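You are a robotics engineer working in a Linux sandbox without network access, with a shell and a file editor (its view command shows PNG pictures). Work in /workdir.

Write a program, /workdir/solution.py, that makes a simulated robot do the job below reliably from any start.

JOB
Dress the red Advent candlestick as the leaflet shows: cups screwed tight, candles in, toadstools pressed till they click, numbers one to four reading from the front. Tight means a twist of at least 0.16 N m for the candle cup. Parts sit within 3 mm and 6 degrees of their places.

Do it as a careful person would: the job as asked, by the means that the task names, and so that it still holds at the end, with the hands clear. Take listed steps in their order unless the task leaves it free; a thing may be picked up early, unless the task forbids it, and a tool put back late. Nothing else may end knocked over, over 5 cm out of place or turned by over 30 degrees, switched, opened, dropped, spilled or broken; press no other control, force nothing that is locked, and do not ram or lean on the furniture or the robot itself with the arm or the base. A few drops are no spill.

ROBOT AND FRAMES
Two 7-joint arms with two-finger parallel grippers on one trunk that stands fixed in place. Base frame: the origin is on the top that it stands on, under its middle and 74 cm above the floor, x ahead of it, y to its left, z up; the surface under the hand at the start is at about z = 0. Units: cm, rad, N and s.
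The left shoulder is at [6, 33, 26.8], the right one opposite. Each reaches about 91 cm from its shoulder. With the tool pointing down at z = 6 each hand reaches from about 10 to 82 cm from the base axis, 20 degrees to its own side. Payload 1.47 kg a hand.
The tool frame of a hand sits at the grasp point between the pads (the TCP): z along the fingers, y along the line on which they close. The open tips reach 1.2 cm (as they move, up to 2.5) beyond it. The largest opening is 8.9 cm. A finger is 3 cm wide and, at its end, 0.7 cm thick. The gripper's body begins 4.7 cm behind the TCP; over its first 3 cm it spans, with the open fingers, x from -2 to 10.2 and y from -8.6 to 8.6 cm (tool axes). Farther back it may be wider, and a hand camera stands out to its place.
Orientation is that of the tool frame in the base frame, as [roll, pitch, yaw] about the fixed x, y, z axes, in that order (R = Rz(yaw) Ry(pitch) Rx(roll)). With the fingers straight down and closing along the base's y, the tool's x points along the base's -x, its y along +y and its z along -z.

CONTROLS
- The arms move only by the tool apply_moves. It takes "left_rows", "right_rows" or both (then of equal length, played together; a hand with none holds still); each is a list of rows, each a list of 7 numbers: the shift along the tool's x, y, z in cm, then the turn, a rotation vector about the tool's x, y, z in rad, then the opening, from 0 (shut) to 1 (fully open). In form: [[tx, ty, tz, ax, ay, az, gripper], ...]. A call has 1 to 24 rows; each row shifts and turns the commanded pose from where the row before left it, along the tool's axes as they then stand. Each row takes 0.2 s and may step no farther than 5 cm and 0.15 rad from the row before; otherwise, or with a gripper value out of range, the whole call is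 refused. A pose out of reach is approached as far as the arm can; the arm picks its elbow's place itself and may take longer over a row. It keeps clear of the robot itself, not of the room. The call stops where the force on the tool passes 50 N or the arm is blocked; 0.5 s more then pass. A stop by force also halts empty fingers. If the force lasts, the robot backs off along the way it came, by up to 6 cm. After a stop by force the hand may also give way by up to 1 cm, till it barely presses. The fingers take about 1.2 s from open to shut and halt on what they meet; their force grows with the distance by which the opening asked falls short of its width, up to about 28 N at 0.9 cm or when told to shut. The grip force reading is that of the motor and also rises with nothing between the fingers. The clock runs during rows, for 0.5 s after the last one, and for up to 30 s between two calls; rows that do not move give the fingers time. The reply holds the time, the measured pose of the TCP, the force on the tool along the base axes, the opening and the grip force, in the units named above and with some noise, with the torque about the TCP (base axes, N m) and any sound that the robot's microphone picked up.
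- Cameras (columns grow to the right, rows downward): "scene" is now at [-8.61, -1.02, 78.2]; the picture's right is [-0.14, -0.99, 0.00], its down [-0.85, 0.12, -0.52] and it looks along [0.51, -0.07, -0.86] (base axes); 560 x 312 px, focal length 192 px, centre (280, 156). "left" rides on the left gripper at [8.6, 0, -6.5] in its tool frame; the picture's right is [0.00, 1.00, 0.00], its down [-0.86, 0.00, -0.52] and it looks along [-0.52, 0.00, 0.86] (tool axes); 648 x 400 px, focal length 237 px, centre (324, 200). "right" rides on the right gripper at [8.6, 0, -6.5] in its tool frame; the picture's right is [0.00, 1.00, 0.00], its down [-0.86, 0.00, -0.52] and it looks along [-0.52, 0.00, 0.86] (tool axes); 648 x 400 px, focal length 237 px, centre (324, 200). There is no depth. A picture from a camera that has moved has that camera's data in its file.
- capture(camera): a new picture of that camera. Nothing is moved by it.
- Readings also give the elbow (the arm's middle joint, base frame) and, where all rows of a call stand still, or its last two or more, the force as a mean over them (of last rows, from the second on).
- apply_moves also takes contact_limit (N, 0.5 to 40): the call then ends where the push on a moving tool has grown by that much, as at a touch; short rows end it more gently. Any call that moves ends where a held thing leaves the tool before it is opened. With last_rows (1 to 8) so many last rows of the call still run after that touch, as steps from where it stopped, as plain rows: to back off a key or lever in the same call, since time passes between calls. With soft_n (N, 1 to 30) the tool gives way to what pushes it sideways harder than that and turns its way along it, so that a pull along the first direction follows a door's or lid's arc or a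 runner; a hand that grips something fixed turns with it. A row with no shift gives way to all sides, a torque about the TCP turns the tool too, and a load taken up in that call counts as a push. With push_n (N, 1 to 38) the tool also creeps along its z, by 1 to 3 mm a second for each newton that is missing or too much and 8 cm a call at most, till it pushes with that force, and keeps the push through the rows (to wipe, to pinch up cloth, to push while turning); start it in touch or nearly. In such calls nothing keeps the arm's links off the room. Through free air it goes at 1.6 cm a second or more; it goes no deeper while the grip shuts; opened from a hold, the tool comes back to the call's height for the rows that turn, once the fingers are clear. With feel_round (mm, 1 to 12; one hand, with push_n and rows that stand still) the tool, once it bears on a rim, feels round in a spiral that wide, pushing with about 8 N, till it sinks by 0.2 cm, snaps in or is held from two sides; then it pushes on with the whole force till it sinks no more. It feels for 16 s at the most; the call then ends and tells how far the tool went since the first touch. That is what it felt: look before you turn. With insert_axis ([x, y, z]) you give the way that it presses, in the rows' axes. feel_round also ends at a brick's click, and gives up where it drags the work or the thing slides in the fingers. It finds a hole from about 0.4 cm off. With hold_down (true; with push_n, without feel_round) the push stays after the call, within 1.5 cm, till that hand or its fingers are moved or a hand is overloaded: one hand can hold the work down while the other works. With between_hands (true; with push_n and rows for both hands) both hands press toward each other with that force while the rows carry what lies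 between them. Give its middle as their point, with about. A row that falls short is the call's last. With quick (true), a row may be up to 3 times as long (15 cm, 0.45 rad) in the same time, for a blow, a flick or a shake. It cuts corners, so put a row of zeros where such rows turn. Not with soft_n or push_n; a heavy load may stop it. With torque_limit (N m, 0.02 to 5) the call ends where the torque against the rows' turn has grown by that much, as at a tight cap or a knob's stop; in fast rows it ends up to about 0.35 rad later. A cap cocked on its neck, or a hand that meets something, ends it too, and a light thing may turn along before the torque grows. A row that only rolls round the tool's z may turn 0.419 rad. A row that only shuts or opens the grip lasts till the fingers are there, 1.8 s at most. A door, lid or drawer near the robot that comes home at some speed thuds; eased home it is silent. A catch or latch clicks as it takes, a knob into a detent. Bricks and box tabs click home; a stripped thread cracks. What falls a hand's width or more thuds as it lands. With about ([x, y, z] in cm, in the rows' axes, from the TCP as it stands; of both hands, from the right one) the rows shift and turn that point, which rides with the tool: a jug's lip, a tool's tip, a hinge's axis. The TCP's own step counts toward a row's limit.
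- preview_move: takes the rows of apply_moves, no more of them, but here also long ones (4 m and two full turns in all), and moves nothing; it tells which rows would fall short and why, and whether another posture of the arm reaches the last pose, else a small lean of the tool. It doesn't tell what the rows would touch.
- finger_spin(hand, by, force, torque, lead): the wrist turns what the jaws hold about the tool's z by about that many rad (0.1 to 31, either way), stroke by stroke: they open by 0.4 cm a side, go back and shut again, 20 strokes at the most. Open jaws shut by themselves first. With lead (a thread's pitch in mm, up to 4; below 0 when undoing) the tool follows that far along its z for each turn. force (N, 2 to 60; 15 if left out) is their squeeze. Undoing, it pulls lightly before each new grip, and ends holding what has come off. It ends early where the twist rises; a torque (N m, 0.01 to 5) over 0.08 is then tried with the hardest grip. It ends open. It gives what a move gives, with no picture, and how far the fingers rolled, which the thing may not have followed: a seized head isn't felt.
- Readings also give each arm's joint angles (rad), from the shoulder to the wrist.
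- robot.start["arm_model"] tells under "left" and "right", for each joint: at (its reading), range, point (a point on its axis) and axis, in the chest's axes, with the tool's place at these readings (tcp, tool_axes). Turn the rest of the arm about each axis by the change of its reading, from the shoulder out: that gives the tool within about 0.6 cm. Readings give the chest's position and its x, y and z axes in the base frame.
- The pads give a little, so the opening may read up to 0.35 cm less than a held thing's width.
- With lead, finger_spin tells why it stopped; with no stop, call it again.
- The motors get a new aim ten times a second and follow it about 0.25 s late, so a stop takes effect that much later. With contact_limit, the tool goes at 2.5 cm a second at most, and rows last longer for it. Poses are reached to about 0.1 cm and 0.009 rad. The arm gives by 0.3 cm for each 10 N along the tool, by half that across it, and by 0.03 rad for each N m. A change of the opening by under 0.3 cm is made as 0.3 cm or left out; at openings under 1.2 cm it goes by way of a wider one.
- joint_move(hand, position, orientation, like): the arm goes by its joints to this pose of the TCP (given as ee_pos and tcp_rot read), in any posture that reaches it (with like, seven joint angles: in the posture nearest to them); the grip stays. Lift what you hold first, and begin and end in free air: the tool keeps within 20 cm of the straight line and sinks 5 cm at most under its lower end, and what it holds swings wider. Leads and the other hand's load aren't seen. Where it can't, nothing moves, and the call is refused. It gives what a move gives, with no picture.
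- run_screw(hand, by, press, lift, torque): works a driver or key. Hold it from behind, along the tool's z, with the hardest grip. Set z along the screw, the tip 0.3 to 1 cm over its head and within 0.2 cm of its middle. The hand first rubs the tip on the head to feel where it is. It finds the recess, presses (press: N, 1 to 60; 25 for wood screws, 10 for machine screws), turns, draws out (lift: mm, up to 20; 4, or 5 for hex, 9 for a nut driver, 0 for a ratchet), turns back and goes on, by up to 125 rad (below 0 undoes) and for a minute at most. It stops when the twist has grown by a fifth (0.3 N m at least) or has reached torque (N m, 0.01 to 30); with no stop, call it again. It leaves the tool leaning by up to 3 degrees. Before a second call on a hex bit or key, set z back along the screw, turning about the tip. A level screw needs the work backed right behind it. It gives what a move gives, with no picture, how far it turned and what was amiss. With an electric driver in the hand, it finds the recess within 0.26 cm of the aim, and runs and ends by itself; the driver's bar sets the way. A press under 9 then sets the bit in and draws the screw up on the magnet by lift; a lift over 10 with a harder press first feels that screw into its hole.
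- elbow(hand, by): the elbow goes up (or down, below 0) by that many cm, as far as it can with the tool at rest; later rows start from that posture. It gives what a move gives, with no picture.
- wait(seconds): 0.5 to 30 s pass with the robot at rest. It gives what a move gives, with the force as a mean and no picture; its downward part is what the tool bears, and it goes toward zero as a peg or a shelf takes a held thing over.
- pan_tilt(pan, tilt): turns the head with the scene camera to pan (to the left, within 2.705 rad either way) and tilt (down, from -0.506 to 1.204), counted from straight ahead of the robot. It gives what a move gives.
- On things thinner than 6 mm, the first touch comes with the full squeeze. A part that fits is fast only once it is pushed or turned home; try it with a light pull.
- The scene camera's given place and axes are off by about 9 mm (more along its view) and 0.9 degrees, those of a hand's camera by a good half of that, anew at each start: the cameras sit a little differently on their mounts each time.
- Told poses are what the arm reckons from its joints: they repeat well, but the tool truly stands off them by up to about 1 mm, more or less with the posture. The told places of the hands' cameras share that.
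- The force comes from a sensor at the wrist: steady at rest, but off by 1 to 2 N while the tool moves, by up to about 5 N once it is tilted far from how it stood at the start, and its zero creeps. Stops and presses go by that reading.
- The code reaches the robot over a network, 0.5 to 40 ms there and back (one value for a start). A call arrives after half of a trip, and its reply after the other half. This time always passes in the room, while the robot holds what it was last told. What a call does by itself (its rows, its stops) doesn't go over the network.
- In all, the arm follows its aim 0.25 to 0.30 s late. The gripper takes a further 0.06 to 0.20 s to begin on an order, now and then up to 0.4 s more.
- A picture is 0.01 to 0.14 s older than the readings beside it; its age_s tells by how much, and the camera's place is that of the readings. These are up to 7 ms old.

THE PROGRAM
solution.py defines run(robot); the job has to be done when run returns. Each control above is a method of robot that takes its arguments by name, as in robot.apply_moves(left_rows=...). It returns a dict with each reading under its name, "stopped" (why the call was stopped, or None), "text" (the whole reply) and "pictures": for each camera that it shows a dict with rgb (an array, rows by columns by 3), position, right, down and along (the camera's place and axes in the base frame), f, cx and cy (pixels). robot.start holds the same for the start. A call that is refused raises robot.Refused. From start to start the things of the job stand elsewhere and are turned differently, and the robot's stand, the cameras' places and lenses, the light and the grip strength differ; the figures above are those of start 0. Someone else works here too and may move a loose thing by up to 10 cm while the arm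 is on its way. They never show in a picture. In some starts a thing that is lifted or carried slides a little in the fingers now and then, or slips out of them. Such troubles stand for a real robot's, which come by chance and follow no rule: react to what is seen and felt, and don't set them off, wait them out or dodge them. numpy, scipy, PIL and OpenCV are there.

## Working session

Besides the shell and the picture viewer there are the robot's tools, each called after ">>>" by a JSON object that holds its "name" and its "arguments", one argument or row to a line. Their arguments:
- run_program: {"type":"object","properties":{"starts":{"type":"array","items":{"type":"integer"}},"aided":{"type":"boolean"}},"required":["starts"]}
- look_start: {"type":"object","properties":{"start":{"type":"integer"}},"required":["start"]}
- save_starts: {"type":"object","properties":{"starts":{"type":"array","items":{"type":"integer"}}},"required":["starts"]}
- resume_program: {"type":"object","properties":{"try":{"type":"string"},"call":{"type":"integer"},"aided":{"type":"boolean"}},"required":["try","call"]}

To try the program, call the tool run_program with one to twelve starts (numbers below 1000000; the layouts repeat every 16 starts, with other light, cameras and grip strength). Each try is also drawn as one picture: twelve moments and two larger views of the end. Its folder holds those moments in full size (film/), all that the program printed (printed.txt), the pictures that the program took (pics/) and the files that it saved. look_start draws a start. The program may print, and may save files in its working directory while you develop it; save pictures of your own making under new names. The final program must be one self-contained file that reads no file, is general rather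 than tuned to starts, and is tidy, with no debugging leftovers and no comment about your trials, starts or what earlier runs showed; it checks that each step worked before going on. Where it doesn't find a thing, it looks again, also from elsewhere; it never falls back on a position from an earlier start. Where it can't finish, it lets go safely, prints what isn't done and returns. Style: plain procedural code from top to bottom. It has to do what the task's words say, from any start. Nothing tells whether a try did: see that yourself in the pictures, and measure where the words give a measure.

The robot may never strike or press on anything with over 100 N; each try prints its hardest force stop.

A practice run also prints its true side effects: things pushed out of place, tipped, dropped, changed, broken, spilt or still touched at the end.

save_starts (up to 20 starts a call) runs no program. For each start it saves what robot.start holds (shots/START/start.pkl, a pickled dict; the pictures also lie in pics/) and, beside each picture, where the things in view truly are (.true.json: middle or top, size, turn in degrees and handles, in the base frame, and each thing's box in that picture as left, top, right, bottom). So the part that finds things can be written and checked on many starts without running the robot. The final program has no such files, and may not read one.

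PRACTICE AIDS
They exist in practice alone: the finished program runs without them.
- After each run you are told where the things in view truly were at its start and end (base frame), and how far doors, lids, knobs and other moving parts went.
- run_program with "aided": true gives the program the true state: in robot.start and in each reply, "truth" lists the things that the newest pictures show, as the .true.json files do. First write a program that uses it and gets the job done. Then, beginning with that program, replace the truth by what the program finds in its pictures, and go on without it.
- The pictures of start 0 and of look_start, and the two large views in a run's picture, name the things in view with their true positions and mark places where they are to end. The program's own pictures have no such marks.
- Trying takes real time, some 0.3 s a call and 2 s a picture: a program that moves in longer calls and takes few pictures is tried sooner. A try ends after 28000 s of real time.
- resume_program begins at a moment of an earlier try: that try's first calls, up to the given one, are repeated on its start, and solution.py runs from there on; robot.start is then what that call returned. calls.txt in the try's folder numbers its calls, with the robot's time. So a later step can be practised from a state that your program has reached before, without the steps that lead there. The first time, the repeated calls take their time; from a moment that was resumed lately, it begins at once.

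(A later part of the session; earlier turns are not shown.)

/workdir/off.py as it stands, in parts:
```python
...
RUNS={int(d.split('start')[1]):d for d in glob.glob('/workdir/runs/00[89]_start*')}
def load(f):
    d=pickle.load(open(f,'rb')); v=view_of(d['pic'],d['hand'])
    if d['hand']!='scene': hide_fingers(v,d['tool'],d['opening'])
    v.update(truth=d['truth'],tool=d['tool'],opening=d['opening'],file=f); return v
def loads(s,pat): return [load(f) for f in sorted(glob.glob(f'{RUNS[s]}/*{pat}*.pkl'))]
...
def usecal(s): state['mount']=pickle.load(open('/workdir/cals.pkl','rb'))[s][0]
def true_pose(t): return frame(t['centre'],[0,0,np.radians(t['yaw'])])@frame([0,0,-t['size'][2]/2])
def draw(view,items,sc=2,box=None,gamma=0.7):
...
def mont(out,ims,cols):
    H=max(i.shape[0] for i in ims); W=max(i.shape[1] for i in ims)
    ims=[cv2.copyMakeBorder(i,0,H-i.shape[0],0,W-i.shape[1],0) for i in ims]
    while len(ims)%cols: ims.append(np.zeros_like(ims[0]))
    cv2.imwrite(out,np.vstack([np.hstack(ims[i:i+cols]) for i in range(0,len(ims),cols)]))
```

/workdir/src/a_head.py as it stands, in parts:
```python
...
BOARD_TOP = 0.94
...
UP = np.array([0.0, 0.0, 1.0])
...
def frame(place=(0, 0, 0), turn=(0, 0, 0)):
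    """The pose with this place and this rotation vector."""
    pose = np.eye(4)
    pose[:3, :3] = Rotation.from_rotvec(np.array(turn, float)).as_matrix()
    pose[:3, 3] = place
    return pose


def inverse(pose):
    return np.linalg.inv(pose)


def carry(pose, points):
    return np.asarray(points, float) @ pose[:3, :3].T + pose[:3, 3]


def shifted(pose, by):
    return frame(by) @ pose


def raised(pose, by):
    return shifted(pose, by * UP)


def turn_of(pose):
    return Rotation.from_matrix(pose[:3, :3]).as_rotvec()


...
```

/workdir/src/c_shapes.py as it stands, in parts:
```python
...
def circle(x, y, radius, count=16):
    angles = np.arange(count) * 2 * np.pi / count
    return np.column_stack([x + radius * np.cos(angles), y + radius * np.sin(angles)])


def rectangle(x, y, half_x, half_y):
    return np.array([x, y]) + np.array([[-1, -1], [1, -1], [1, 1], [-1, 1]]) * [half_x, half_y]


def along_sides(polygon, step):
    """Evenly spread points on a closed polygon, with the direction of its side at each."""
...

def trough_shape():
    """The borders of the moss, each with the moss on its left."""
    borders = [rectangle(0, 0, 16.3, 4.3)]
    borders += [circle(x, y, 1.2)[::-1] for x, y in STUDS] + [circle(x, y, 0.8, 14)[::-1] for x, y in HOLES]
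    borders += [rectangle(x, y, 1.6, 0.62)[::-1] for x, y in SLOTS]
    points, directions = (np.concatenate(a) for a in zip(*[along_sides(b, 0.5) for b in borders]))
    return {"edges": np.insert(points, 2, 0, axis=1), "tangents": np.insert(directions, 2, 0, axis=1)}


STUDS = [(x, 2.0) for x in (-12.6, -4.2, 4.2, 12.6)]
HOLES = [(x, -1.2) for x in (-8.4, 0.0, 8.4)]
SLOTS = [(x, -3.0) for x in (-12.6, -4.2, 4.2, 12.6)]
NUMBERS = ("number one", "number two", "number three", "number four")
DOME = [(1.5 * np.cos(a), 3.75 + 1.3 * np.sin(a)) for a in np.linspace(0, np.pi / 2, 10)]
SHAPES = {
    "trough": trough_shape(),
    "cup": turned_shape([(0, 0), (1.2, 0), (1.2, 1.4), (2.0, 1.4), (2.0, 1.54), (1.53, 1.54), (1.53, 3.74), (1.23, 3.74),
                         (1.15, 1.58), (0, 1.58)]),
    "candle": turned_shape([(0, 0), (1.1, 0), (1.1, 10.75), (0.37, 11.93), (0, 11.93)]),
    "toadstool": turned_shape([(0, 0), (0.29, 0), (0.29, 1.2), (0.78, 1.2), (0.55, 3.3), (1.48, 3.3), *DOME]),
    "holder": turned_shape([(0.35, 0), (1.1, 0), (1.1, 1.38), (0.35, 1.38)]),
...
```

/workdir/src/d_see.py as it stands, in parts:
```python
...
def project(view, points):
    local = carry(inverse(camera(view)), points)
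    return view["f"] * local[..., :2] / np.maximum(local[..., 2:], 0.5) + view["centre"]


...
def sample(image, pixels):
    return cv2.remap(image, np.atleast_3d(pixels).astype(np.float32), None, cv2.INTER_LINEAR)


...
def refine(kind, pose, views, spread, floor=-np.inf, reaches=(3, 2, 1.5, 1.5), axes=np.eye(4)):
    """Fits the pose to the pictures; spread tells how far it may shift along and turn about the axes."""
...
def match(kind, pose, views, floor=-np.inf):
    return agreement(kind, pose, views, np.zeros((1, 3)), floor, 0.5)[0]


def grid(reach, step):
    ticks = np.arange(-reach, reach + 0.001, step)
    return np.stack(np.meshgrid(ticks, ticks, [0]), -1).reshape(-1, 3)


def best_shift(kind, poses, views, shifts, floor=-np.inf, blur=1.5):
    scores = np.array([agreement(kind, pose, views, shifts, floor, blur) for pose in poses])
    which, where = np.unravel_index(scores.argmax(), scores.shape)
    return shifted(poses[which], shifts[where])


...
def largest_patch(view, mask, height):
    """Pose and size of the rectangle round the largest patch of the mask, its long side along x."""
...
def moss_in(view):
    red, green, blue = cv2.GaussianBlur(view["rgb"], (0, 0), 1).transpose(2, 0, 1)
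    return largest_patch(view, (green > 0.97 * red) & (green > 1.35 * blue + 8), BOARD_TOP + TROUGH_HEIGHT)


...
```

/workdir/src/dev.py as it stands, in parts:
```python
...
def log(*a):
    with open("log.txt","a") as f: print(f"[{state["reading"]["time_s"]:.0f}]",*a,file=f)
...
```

```bash
cd /workdir && cat > t_lay.py <<'EOF'
from off import *
import re
ims=[]
for s in sorted(RUNS):
    usecal(s); sc=loads(s,'scene')[0]; T=pickle.load(open('cals.pkl','rb'))[s][1]['left']
    rgb=cv2.GaussianBlur(sc['rgb'],(0,0),1); r,g,b=rgb.transpose(2,0,1); warm=(r-b)/(r+b+10); 
    ring=project(sc,carry(T,np.insert(along_sides(rectangle(0,0,19,9),1)[0],2,-3,axis=1)))
    w=sample(warm,ring[None])[0]; br=sample(g,ring[None])[0]; q=np.percentile(w,15); bq=np.median(br[w<=np.percentile(w,30)])
    mask=cv2.morphologyEx(np.uint8((warm<q+.12)&(g<1.6*bq)),cv2.MORPH_OPEN,np.ones((3,3)))
    B,size=largest_patch(sc,mask,BOARD_TOP); rough,_=moss_in(sc); B=shifted(B,(T-rough)[:3,3]*[1,1,0])
    if B[0,1]<0: B=B@frame(turn=np.pi*UP)
    over=max(-(carry(inverse(B),carry(T,[*p,0]))[1]+size[1]/2-1.5) for p in STUDS+HOLES)
    def clr(P):
        c=[]
        for t in sc['truth']:
            if 'trough' in t['name'] or 'leaf' in t['name'] or 'board' in t['name']: continue
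            l=abs(carry(inverse(P),t['centre'])[:2])-[17,5]; c.append(np.linalg.norm(np.maximum(l,0))-2.2)
        return round(min(c),1)
    print(s,'warm %.2f bright %.0f'%(q,bq),B[:2,3].round(1),size.round(1),round(np.degrees(turn_of(B)[2])+90,1),'over %.1f'%over,'clear',clr(T),clr(shifted(T,max(over,0)*B[:3,1])))
    im=sc['rgb'][...,::-1].astype(np.uint8).copy(); im[mask>0]=im[mask>0]//2+np.uint8([100,0,0])
    cv2.polylines(im,[np.int32(project(sc,carry(B,np.insert(rectangle(0,0,*size/2),2,0,axis=1))))],True,(0,255,0)); ims.append(im[40:260,100:460])
mont('v/a.png',ims,4)
for s in sorted(RUNS):
    name=None;z0=None
    for l in open(RUNS[s]+'/log.txt'):
        m=re.match(r'\[\d+\] (\w[\w ]*) \[',l)
        if m and 'heading' in l: name=m.group(1)
        m=re.search(r'(grip|over|back) \[(.*?)\] (\d+) ([\d.]+) ([\d.]+)',l)
        if m:
            p=np.array(m.group(2).split(),float)
            if m.group(1)!='grip' and np.linalg.norm(p-z0)>.25 and float(m.group(4))>.3: print(s,name,m.group(1),p-z0,m.group(3),m.group(4),m.group(5))
            z0=p
EOF
python t_lay.py
```

```text
1 warm 0.12 bright 92 [36.4  3.8] [85.1 33.6] 0.0 over -4.0 clear 2.8 2.8
2 warm 0.10 bright 93 [36.2  4.7] [84.6 33.2] 0.9 over 4.1 clear 2.0 1.7
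3 warm 0.12 bright 90 [36.  -4.9] [84.4 32.8] -2.5 over 3.8 clear 3.2 2.7
4 warm 0.12 bright 91 [35.7  1.9] [84.1 33.3] -0.1 over 4.2 clear 13.1 12.8
5 warm 0.10 bright 97 [35.4  3.7] [83.1 32.7] -3.0 over 6.1 clear 5.5 4.1
6 warm 0.11 bright 90 [35.8 -4.5] [67.7 32.9] 0.0 over -6.6 clear 3.6 3.6
7 warm 0.06 bright 94 [36.2 23.4] [46.  31.6] -0.1 over 1.3 clear 6.7 7.1
8 warm 0.09 bright 96 [35.7 -1.1] [83.5 32.5] 0.0 over -1.3 clear 5.4 5.4
9 warm 0.10 bright 93 [36.7  4.7] [83.6 33. ] 1.5 over 6.8 clear 8.6 8.5
10 warm 0.08 bright 82 [36.2  3.6] [83.2 32.1] -0.0 over -3.0 clear 6.6 6.6
11 warm 0.13 bright 91 [37.1  3.2] [83.6 32.7] 0.0 over 8.9 clear 3.8 6.2
12 warm 0.09 bright 100 [36.   5.7] [74.8 31.6] 0.8 over 2.6 clear 5.2 5.7
13 warm 0.09 bright 99 [36.4  1.9] [68.3 32.7] 1.7 over 3.1 clear 3.1 3.8
14 warm 0.09 bright 78 [35.7 -1.9] [82.9 32.1] -0.1 over -6.4 clear 4.9 4.9
15 warm 0.10 bright 105 [36.6  3.4] [83.8 32.6] 1.2 over 11.5 clear 6.8 4.8Traceback (most recent call last):
  File "/workdir/t_lay.py", line 25, in <module>
    for l in open(RUNS[s]+'/log.txt'):
             ~~~~^^^^^^^^^^^^^^^^^^^^
FileNotFoundError: [Errno 2] No such file or directory: '/workdir/runs/008_start1/log.txt'
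```

View /workdir/v/a.png

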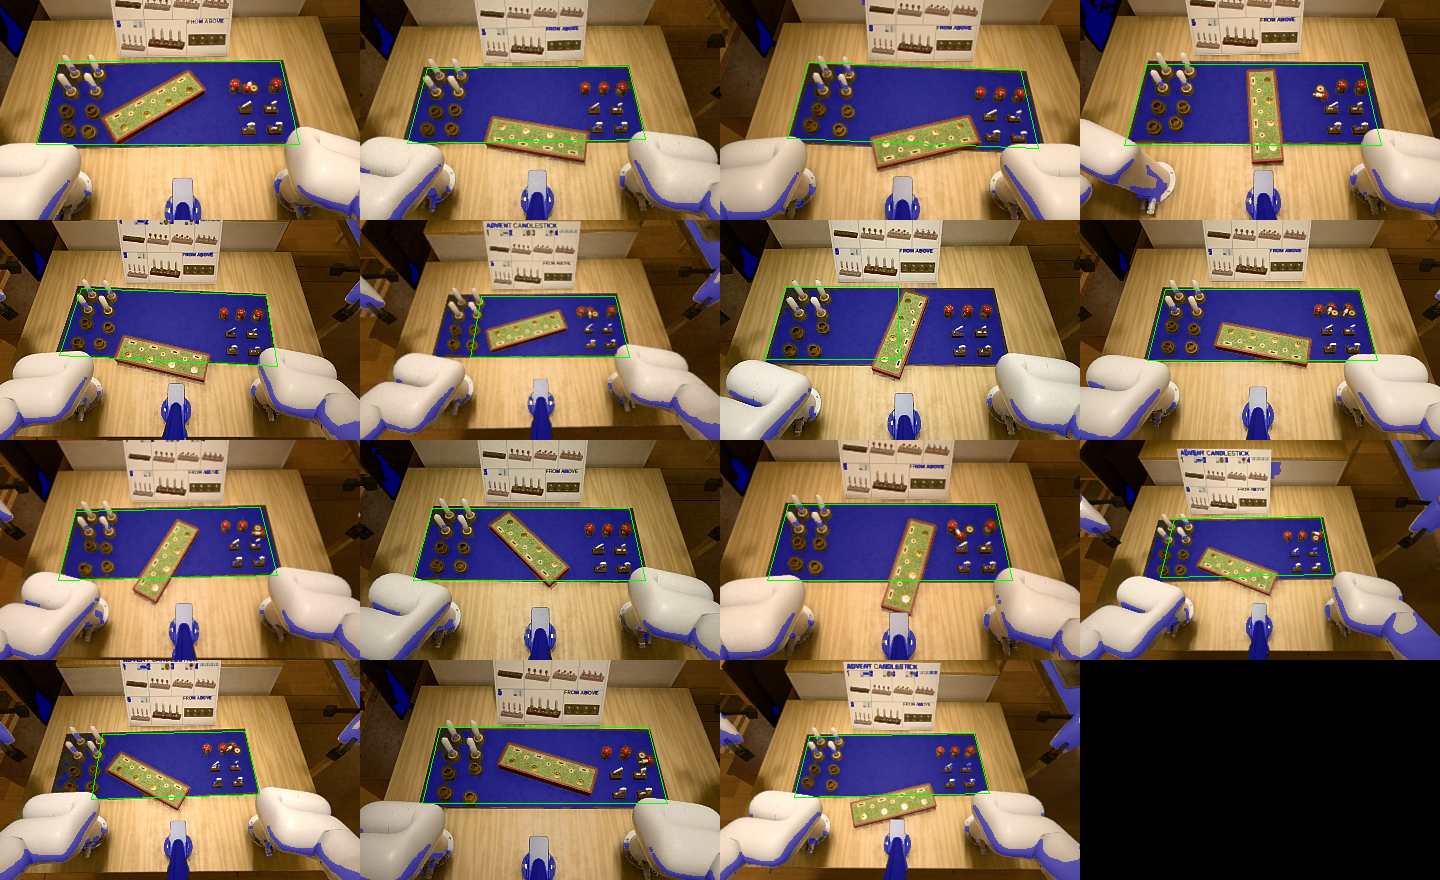

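```bash
cd /workdir && python - <<'EOF'
s=open('src/c_shapes.py').read()
a=s.index('def trough_shape'); b=s.index('STUDS =')
s=s[:a]+'''def flat_shape(borders):
    points, directions = (np.concatenate(a) for a in zip(*[along_sides(b, 0.5) for b in borders]))
    return {"edges": np.insert(points, 2, 0, axis=1), "tangents": np.insert(directions, 2, 0, axis=1)}


'''+s[b:]
s=s.replace('''    "trough": trough_shape(),
''','''    "board": flat_shape([rectangle(0, 0, *BOARD_HALF)]),
    "trough": flat_shape(MOSS),
''').replace('''NUMBERS =''','''BOARD_HALF = (17, 43)
MOSS = [rectangle(0, 0, 16.3, 4.3), *(circle(x, y, 1.2)[::-1] for x, y in STUDS),
        *(circle(x, y, 0.8, 14)[::-1] for x, y in HOLES), *(rectangle(x, y, 1.6, 0.62)[::-1] for x, y in SLOTS)]
NUMBERS =''')
open('src/c_shapes.py','w').write(s)
EOF
cat > t_lay.py <<'EOF'
from off import *
import re
for s in sorted(RUNS):
    usecal(s); sc=loads(s,'scene')[0]; T=pickle.load(open('cals.pkl','rb'))[s][1]['left']; rough,_=moss_in(sc); t0=time.time()
    B=best_shift('board',[frame([*rough[:2,3],BOARD_TOP],a*UP) for a in np.radians(np.arange(-12,12.1,1.5))],[sc],grid(28,.7),blur=1.5)
    m=match('board',B,[sc]); B1=shifted(B,(T-rough)[:3,3]*[1,1,0]); vs=loads(s,'cal_')
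    B2=refine('board',best_shift('board',[B@frame(turn=a*UP) for a in (-.02,0,.02)],vs,grid(3,.25),blur=2.5),vs,[1,1,0,0,0,.03],reaches=(6,4,2))
    print(s,round(m,2),B1[:2,3].round(1),round(np.degrees(turn_of(B)[2]),1),'hands',B2[:2,3].round(1),round(np.degrees(turn_of(B2)[2]),1),round(match('board',B2,vs),2),round(time.time()-t0,1))
for s in sorted(RUNS):
    name=None;z0=None
    f=RUNS[s]+'/log.txt'
    for l in open(f if os.path.exists(f) else RUNS[s]+'/printed.txt'):
        m=re.search(r'([a-z][a-z ]*) \[',l)
        if m and 'heading' in l: name=m.group(1)
        m=re.search(r'(grip|over|back) \[(.*?)\] (\d+) ([\d.]+) ([\d.]+)',l)
        if m:
            p=np.array(m.group(2).split(),float)
            if m.group(1)!='grip' and np.linalg.norm(p-z0)>.25 and float(m.group(4))>.3: print(s,name,m.group(1),p-z0,m.group(3),m.group(4),m.group(5))
            z0=p
EOF
python t_lay.py
```

```text
1 0.77 [36.5  4. ] 1.5 hands [36.9  4.2] 0.5 0.65 0.9
2 0.72 [36.   5.1] 0.0 hands [36.3  4.3] -0.1 0.34 0.9
3 0.71 [36.1 -5.1] -3.0 hands [36.1 -4.3] -1.9 0.39 0.8
4 0.78 [35.8  1.7] 0.0 hands [35.7  1.7] -0.1 0.64 0.8
5 0.61 [35.5  4. ] -3.0 hands [35.6  2.5] -2.7 0.22 0.8
6 0.84 [35.9  3.6] 0.0 hands [36.4  3.6] -0.6 0.6 0.8
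7 0.61 [36.   4.5] 0.0 hands [36.6  5.5] -1.0 0.56 0.8
8 0.77 [35.7 -1.1] -1.5 hands [36.  -1.3] -0.7 0.66 0.8
9 0.77 [36.6  4.6] 1.5 hands [36.9  5.1] 1.1 0.57 0.8
10 0.67 [36.7  3.5] -1.5 hands [36.6  3.3] -0.5 0.63 0.9
11 0.73 [37.2  3.1] 0.0 hands [37.1  3.2] 0.0 0.53 0.9
12 0.57 [36.7  9.7] 0.0 hands [36.6  9.1] 1.2 0.57 0.9
13 0.72 [36.2  9.6] 3.0 hands [36.4  9.5] 1.9 0.57 0.8
14 0.58 [36.3 -2.3] 0.0 hands [36.3 -1.9] 0.2 0.59 0.9
15 0.73 [36.9  3.2] 0.0 hands [36.7  3.2] 1.1 0.42 0.9
3 number one sign over [ 0.02 -0.04  0.34] 0 0.6 27.2
5 candle cup over [ 0.02 -0.03  0.31] 1 3.0 27.5
5 candle cup back [-0.02 -0.06  0.8 ] 0 3.0 27.9
5 advent candle over [-0.08  0.06  0.3 ] 0 2.16 27.7
8 advent candle back [-0.05 -0.01  0.28] 0 2.18 23.5
8 number three sign over [ 0.06 -0.12  1.65] 1 0.61 22.7
9 candle cup over [ 0.15 -0.17 -0.11] 1 3.0 25.4
11 candle cup back [0.11 0.08 0.46] 1 3.0 26.8
14 number one sign over [-0.02 -0.06  0.39] 0 0.6 24.3
```

```bash
cd /workdir && cat > t_hov.py <<'EOF'
from off import *
rng=np.random.default_rng(0)
def kind_of(t): return {'candle cup':'cup','advent candle':'candle','wooden toadstool':'toadstool'}.get(t['name'],t['name'][:-5])
Z={'cup':(.94,0),'candle':(.94,2.6),'toadstool':(1.14,2.3)}
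R={}; bad=[]
for s in sorted(RUNS):
    usecal(s); files=sorted(glob.glob(RUNS[s]+'/*.pkl'))
    for i,f in enumerate(files):
        if 'hover' not in f or 'grip' not in files[i+1]: continue
        v,g,o=[load(a) for a in files[i:i+3]]
        t=min([t for t in v['truth'] if 'trough' not in t['name']],key=lambda t:np.linalg.norm(np.subtract(t['centre'][:2],v['tool'][:2,3]))); k=kind_of(t); z,fl=Z.get(k,(1.14,2.4))
        if g['opening']<.3: continue
        P=true_pose(t); P[2,3]=z; P0=shifted(P,[*rng.normal(0,.15,2),0])
        Q=refine(k,best_shift(k,[P0],[v],grid(1,.1),fl,1.0),[v],[.2,.2,0,0,0,.01],fl); e=(Q-P)[:3,3]@v['tool'][:3,:3]; m=match(k,Q,[v],fl)
        far=max(match(k,refine(k,best_shift(k,[shifted(P,d)],[v],grid(1,.1),fl,1.0),[v],[.2,.2,0,0,0,.01],fl),[v],fl) for d in ([3,0,0],[-3,0,0],[0,3,0],[0,-3,0]))
        c=[u for u in o['truth'] if u['name']==t['name'] and o['opening']>.3]; r=[*e[:2],m,far]+[np.nan]*4
        if c:
            u=min(c,key=lambda u:np.linalg.norm(u['centre']-o['tool'][:3,3])); H=inverse(g['tool'])@Q; H[1,3]=0
            tz=(carry(inverse(o['tool']),u['centre'])-carry(inverse(g['tool']),t['centre']))[2]
            sl=rng.uniform(0,1.5); A=raised(o['tool']@H,sl)
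            B=best_shift(k,[A],[o],-np.arange(-.3,2.2,.08)[:,None]*UP,blur=1.0); B=refine(k,B,[o],[.01,.05,.2,.01,.003,0],axes=o['tool'])
            ee=(inverse(o['tool'])@B-H)[:3,3]; r[4:]=ee[0],ee[1],ee[2]-tz,match(k,B,[o])
            if abs(r[6])>.25: bad.append(draw(o,[(k,B)],3,(carry(B,[0,0,2]),130))); print('  slide',s,os.path.basename(f),k,np.array(r),tz)
        if np.abs(e).max()>.15: print('  hover',s,os.path.basename(f),k,np.array(r))
        R.setdefault(k[:6],[]).append(r)
for k,r in R.items():
    r=np.array(r); print(k,len(r),'\n mean',np.nanmean(r,0),'\n std ',np.nanstd(r,0),'\n min ',np.nanmin(r,0),'\n max ',np.nanmax(r,0))
if bad: mont('v/a.png',bad[:20],5)
EOF
python t_hov.py
```

```text
  hover 1 022_hover_advent.pkl candle [ 0.212  0.035  0.612  0.409 -0.001 -0.011  0.018  0.796]
  hover 1 025_hover_advent.pkl candle [ 0.156 -0.029  0.593  0.503 -0.001 -0.055  0.005  0.792]
  slide 1 028_hover_advent.pkl candle [ 0.051 -0.02   0.664  0.402  0.    -0.001  0.397  0.796] -0.00972088348086153
  slide 1 047_hover_sign.pkl number two [ 0.22   0.06   0.815  0.419  0.003  0.047 -0.555  0.47 ] 0.03983179946891724
  hover 1 047_hover_sign.pkl number two [ 0.22   0.06   0.815  0.419  0.003  0.047 -0.555  0.47 ]
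  slide 1 050_hover_sign.pkl number three [ 0.156 -0.007  0.705  0.359  0.002  0.017 -0.506  0.549] 0.08012542591948346
  hover 1 050_hover_sign.pkl number three [ 0.156 -0.007  0.705  0.359  0.002  0.017 -0.506  0.549]
  slide 2 019_hover_advent.pkl candle [-1.     0.147  0.461  0.405  0.003 -0.076  1.53   0.539] 0.02989749799316943
  hover 2 019_hover_advent.pkl candle [-1.     0.147  0.461  0.405  0.003 -0.076  1.53   0.539]
  slide 2 022_hover_advent.pkl candle [-0.306  0.005  0.539  0.462  0.003 -0.064  0.267  0.748] 0.15014953905863226
  hover 2 022_hover_advent.pkl candle [-0.306  0.005  0.539  0.462  0.003 -0.064  0.267  0.748]
  slide 2 025_hover_advent.pkl candle [ 0.016 -0.022  0.572  0.424  0.004 -0.037  0.465  0.786] 0.08037162650391494
  slide 2 049_hover_sign.pkl number two [ 0.094 -0.101  0.813  0.418  0.002 -0.025 -0.379  0.422] 0.04997386084652167
  hover 3 006_hover_cup.pkl cup [-0.001 -0.204  0.75   0.159  0.001 -0.04  -0.051  0.698]
  hover 3 009_hover_cup.pkl cup [ 0.039 -0.227  0.733  0.223  0.    -0.006  0.069  0.771]
  hover 3 012_hover_cup.pkl cup [ 0.037 -0.17   0.72   0.209  0.001 -0.05   0.1    0.712]
  hover 3 019_hover_advent.pkl candle [ 0.181 -0.147  0.813  0.477  0.    -0.121 -0.205  0.766]
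  slide 3 022_hover_advent.pkl candle [ 0.084 -0.193  0.698  0.478  0.004 -0.115  0.361  0.781] -0.06016857276589249
  hover 3 022_hover_advent.pkl candle [ 0.084 -0.193  0.698  0.478  0.004 -0.115  0.361  0.781]
  hover 3 025_hover_advent.pkl candle [ 0.18  -0.094  0.708  0.499  0.001 -0.031 -0.01   0.802]
  slide 3 028_hover_advent.pkl candle [ 0.257 -0.095  0.637  0.487  0.001 -0.09   0.323  0.787] -0.14007684931168907
  hover 3 028_hover_advent.pkl candle [ 0.257 -0.095  0.637  0.487  0.001 -0.09   0.323  0.787]
  slide 3 049_hover_sign.pkl number two [ 0.151 -0.046  0.77   0.551  0.002 -0.005 -0.316  0.416] 0.03995652398576599
  hover 3 049_hover_sign.pkl number two [ 0.151 -0.046  0.77   0.551  0.002 -0.005 -0.316  0.416]
  slide 3 052_hover_sign.pkl number three [ 0.559  0.032  0.591  0.337  0.001 -0.026 -0.541  0.445] 0.040320782440508296
  hover 3 052_hover_sign.pkl number three [ 0.559  0.032  0.591  0.337  0.001 -0.026 -0.541  0.445]
  slide 5 055_hover_sign.pkl number four [-0.025  0.019  0.819  0.447 -0.005 -0.008  1.943  0.499] 0.12977494819088875
  slide 7 022_hover_advent.pkl candle [-0.477 -0.123  0.618  0.403 -0.002 -0.001  0.855  0.493] 0.009926797858239134
  hover 7 022_hover_advent.pkl candle [-0.477 -0.123  0.618  0.403 -0.002 -0.001  0.855  0.493]
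  hover 7 025_hover_advent.pkl candle [ 0.2   -0.083  0.652  0.506 -0.004 -0.066 -0.036  0.787]
  slide 7 055_hover_sign.pkl number four [ 0.333  0.079  0.812  0.423 -0.002 -0.006 -0.482  0.442] 0.009749355826716766
  hover 7 055_hover_sign.pkl number four [ 0.333  0.079  0.812  0.423 -0.002 -0.006 -0.482  0.442]
  slide 8 022_hover_advent.pkl candle [-0.031 -0.018  0.647  0.439  0.003  0.03   0.252  0.773] 0.060017443806260395
  slide 8 025_hover_advent.pkl candle [-0.029 -0.001  0.772  0.521  0.007 -0.076 -0.617  0.801] 0.010242181237908987
  slide 8 028_hover_advent.pkl candle [-0.274 -0.     0.615  0.404  0.002 -0.006  0.463  0.769] 0.009993010247026923
  hover 8 028_hover_advent.pkl candle [-0.274 -0.     0.615  0.404  0.002 -0.006  0.463  0.769]
  slide 8 042_hover_sign.pkl number one [ 0.392 -0.004  0.698  0.485 -0.001  0.01  -0.436  0.564] 0.08992923800388652
  hover 8 042_hover_sign.pkl number one [ 0.392 -0.004  0.698  0.485 -0.001  0.01  -0.436  0.564]
  slide 8 048_hover_sign.pkl number three [ 0.91   0.617  0.471  0.313 -0.002 -0.067 -1.297  0.67 ] 1.6502186815158524
  hover 8 048_hover_sign.pkl number three [ 0.91   0.617  0.471  0.313 -0.002 -0.067 -1.297  0.67 ]
  hover 9 006_hover_cup.pkl cup [ 0.17  -0.043  0.777  0.248  0.001 -0.002  0.068  0.772]
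  hover 9 012_hover_cup.pkl cup [ 0.054  0.165  0.768  0.207  0.     0.019 -0.018  0.793]
  slide 9 022_hover_advent.pkl candle [-0.957 -0.065  0.618  0.581  0.001 -0.097  0.737  0.515] 0.010107497347841665
  hover 9 022_hover_advent.pkl candle [-0.957 -0.065  0.618  0.581  0.001 -0.097  0.737  0.515]
  slide 9 028_hover_advent.pkl candle [ 0.153  0.163  0.619  0.434 -0.004  0.12  -0.257  0.724] -0.05017463280615875
  hover 9 028_hover_advent.pkl candle [ 0.153  0.163  0.619  0.434 -0.004  0.12  -0.257  0.724]
  hover 10 025_hover_advent.pkl candle [ 0.164 -0.057  0.68   0.522 -0.004 -0.071 -0.077  0.834]
  hover 10 046_hover_sign.pkl number one [-0.034  0.158  0.761  0.367  0.     0.038  0.034  0.506]
  slide 10 049_hover_sign.pkl number two [ 0.028  0.122  0.797  0.55   0.002  0.072 -0.379  0.436] 0.02028195021724688
  slide 11 025_hover_advent.pkl candle [ 0.035 -0.124  0.611  0.501  0.004 -0.071  0.374  0.793] -0.03010746248030305
  hover 11 028_hover_advent.pkl candle [ 0.028 -0.159  0.629  0.461  0.001 -0.072  0.097  0.851]
  slide 12 022_hover_advent.pkl candle [ 0.265  0.037  0.645  0.377 -0.001  0.082  0.329  0.705] 0.04997842095804472
  hover 12 022_hover_advent.pkl candle [ 0.265  0.037  0.645  0.377 -0.001  0.082  0.329  0.705]
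  hover 12 028_hover_advent.pkl candle [ 0.182 -0.022  0.601  0.385  0.    -0.042  0.068  0.775]
  slide 12 050_hover_sign.pkl number three [ 0.193 -0.005  0.718  0.312 -0.002  0.052 -0.379  0.565] -0.009986152272624338
  hover 12 050_hover_sign.pkl number three [ 0.193 -0.005  0.718  0.312 -0.002  0.052 -0.379  0.565]
  slide 13 025_hover_advent.pkl candle [-0.237  0.009  0.608  0.462  0.002 -0.016  0.572  0.763] 0.07011511845853402
  hover 13 025_hover_advent.pkl candle [-0.237  0.009  0.608  0.462  0.002 -0.016  0.572  0.763]
  slide 13 047_hover_sign.pkl number two [ 0.271  0.078  0.817  0.471  0.002  0.028 -0.53   0.599] 0.019301763071233324
  hover 13 047_hover_sign.pkl number two [ 0.271  0.078  0.817  0.471  0.002  0.028 -0.53   0.599]
  slide 13 050_hover_sign.pkl number three [ 0.311  0.033  0.715  0.338 -0.002  0.008 -0.529  0.471] -0.029966834549886023
  hover 13 050_hover_sign.pkl number three [ 0.311  0.033  0.715  0.338 -0.002  0.008 -0.529  0.471]
  slide 14 018_hover_advent.pkl candle [ 0.209  0.07   0.802  0.384  0.003 -0.001 -0.788  0.816] 0.05033108769673689
  hover 14 018_hover_advent.pkl candle [ 0.209  0.07   0.802  0.384  0.003 -0.001 -0.788  0.816]
  hover 14 027_hover_advent.pkl candle [ 0.166  0.058  0.637  0.444 -0.002  0.105 -0.09   0.72 ]
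  slide 14 043_hover_sign.pkl number one [ 0.292  0.003  0.705  0.485 -0.002  0.02   0.76   0.541] 0.39026151242412244
  hover 14 043_hover_sign.pkl number one [ 0.292  0.003  0.705  0.485 -0.002  0.02   0.76   0.541]
  slide 14 046_hover_sign.pkl number two [ 0.127 -0.009  0.843  0.357 -0.     0.024 -0.254  0.445] 0.04010928371942768
  slide 14 049_hover_sign.pkl number three [ 0.494  0.011  0.664  0.401  0.     0.021 -0.947  0.439] 0.030272829709768523
  hover 14 049_hover_sign.pkl number three [ 0.494  0.011  0.664  0.401  0.     0.021 -0.947  0.439]
  slide 15 025_hover_advent.pkl candle [-0.456  0.003  0.515  0.47  -0.001 -0.129  0.665  0.611] 0.08023256947919499
  hover 15 025_hover_advent.pkl candle [-0.456  0.003  0.515  0.47  -0.001 -0.129  0.665  0.611]
  hover 15 028_hover_advent.pkl candle [ 0.226  0.05   0.543  0.49  -0.001  0.087  0.009  0.738]
  slide 15 049_hover_sign.pkl number two [ 0.161  0.01   0.836  0.502 -0.    -0.     1.414  0.499] 0.09004906304973836
  hover 15 049_hover_sign.pkl number two [ 0.161  0.01   0.836  0.502 -0.    -0.     1.414  0.499]
  slide 15 055_hover_sign.pkl number four [ 0.297  0.012  0.803  0.507 -0.    -0.009 -0.312  0.384] 0.019950492171272316
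  hover 15 055_hover_sign.pkl number four [ 0.297  0.012  0.803  0.507 -0.    -0.009 -0.312  0.384]
cup 57 
 mean [-0.003 -0.007  0.752  0.23  -0.     0.003  0.011  0.776] 
 std  [0.057 0.073 0.032 0.047 0.001 0.02  0.053 0.043] 
 min  [-0.139 -0.227  0.669  0.139 -0.003 -0.05  -0.125  0.655] 
 max  [0.17  0.165 0.815 0.366 0.002 0.047 0.111 0.87 ]
candle 60 
 mean [-0.013 -0.008  0.651  0.465  0.001 -0.013  0.141  0.776] 
 std  [0.232 0.072 0.076 0.058 0.002 0.063 0.313 0.08 ] 
 min  [-1.    -0.193  0.461  0.363 -0.005 -0.129 -0.788  0.493] 
 max  [0.265 0.163 0.872 0.599 0.007 0.128 1.53  0.883]
toadst 35 
 mean [0.017 0.045 0.773 0.313 0.001 0.003 0.025 0.662] 
 std  [0.05  0.047 0.051 0.05  0.    0.02  0.055 0.045] 
 min  [-0.096 -0.056  0.657  0.229  0.    -0.038 -0.067  0.565] 
 max  [0.129 0.128 0.845 0.47  0.001 0.046 0.178 0.751]
number 60 
 mean [ 0.071  0.033  0.771  0.426  0.     0.01  -0.096  0.482] 
 std  [0.182 0.091 0.063 0.055 0.001 0.028 0.434 0.07 ] 
 min  [-0.126 -0.101  0.471  0.312 -0.005 -0.067 -1.297  0.358] 
 max  [0.91  0.617 0.843 0.551 0.003 0.072 1.943 0.67 ]
```

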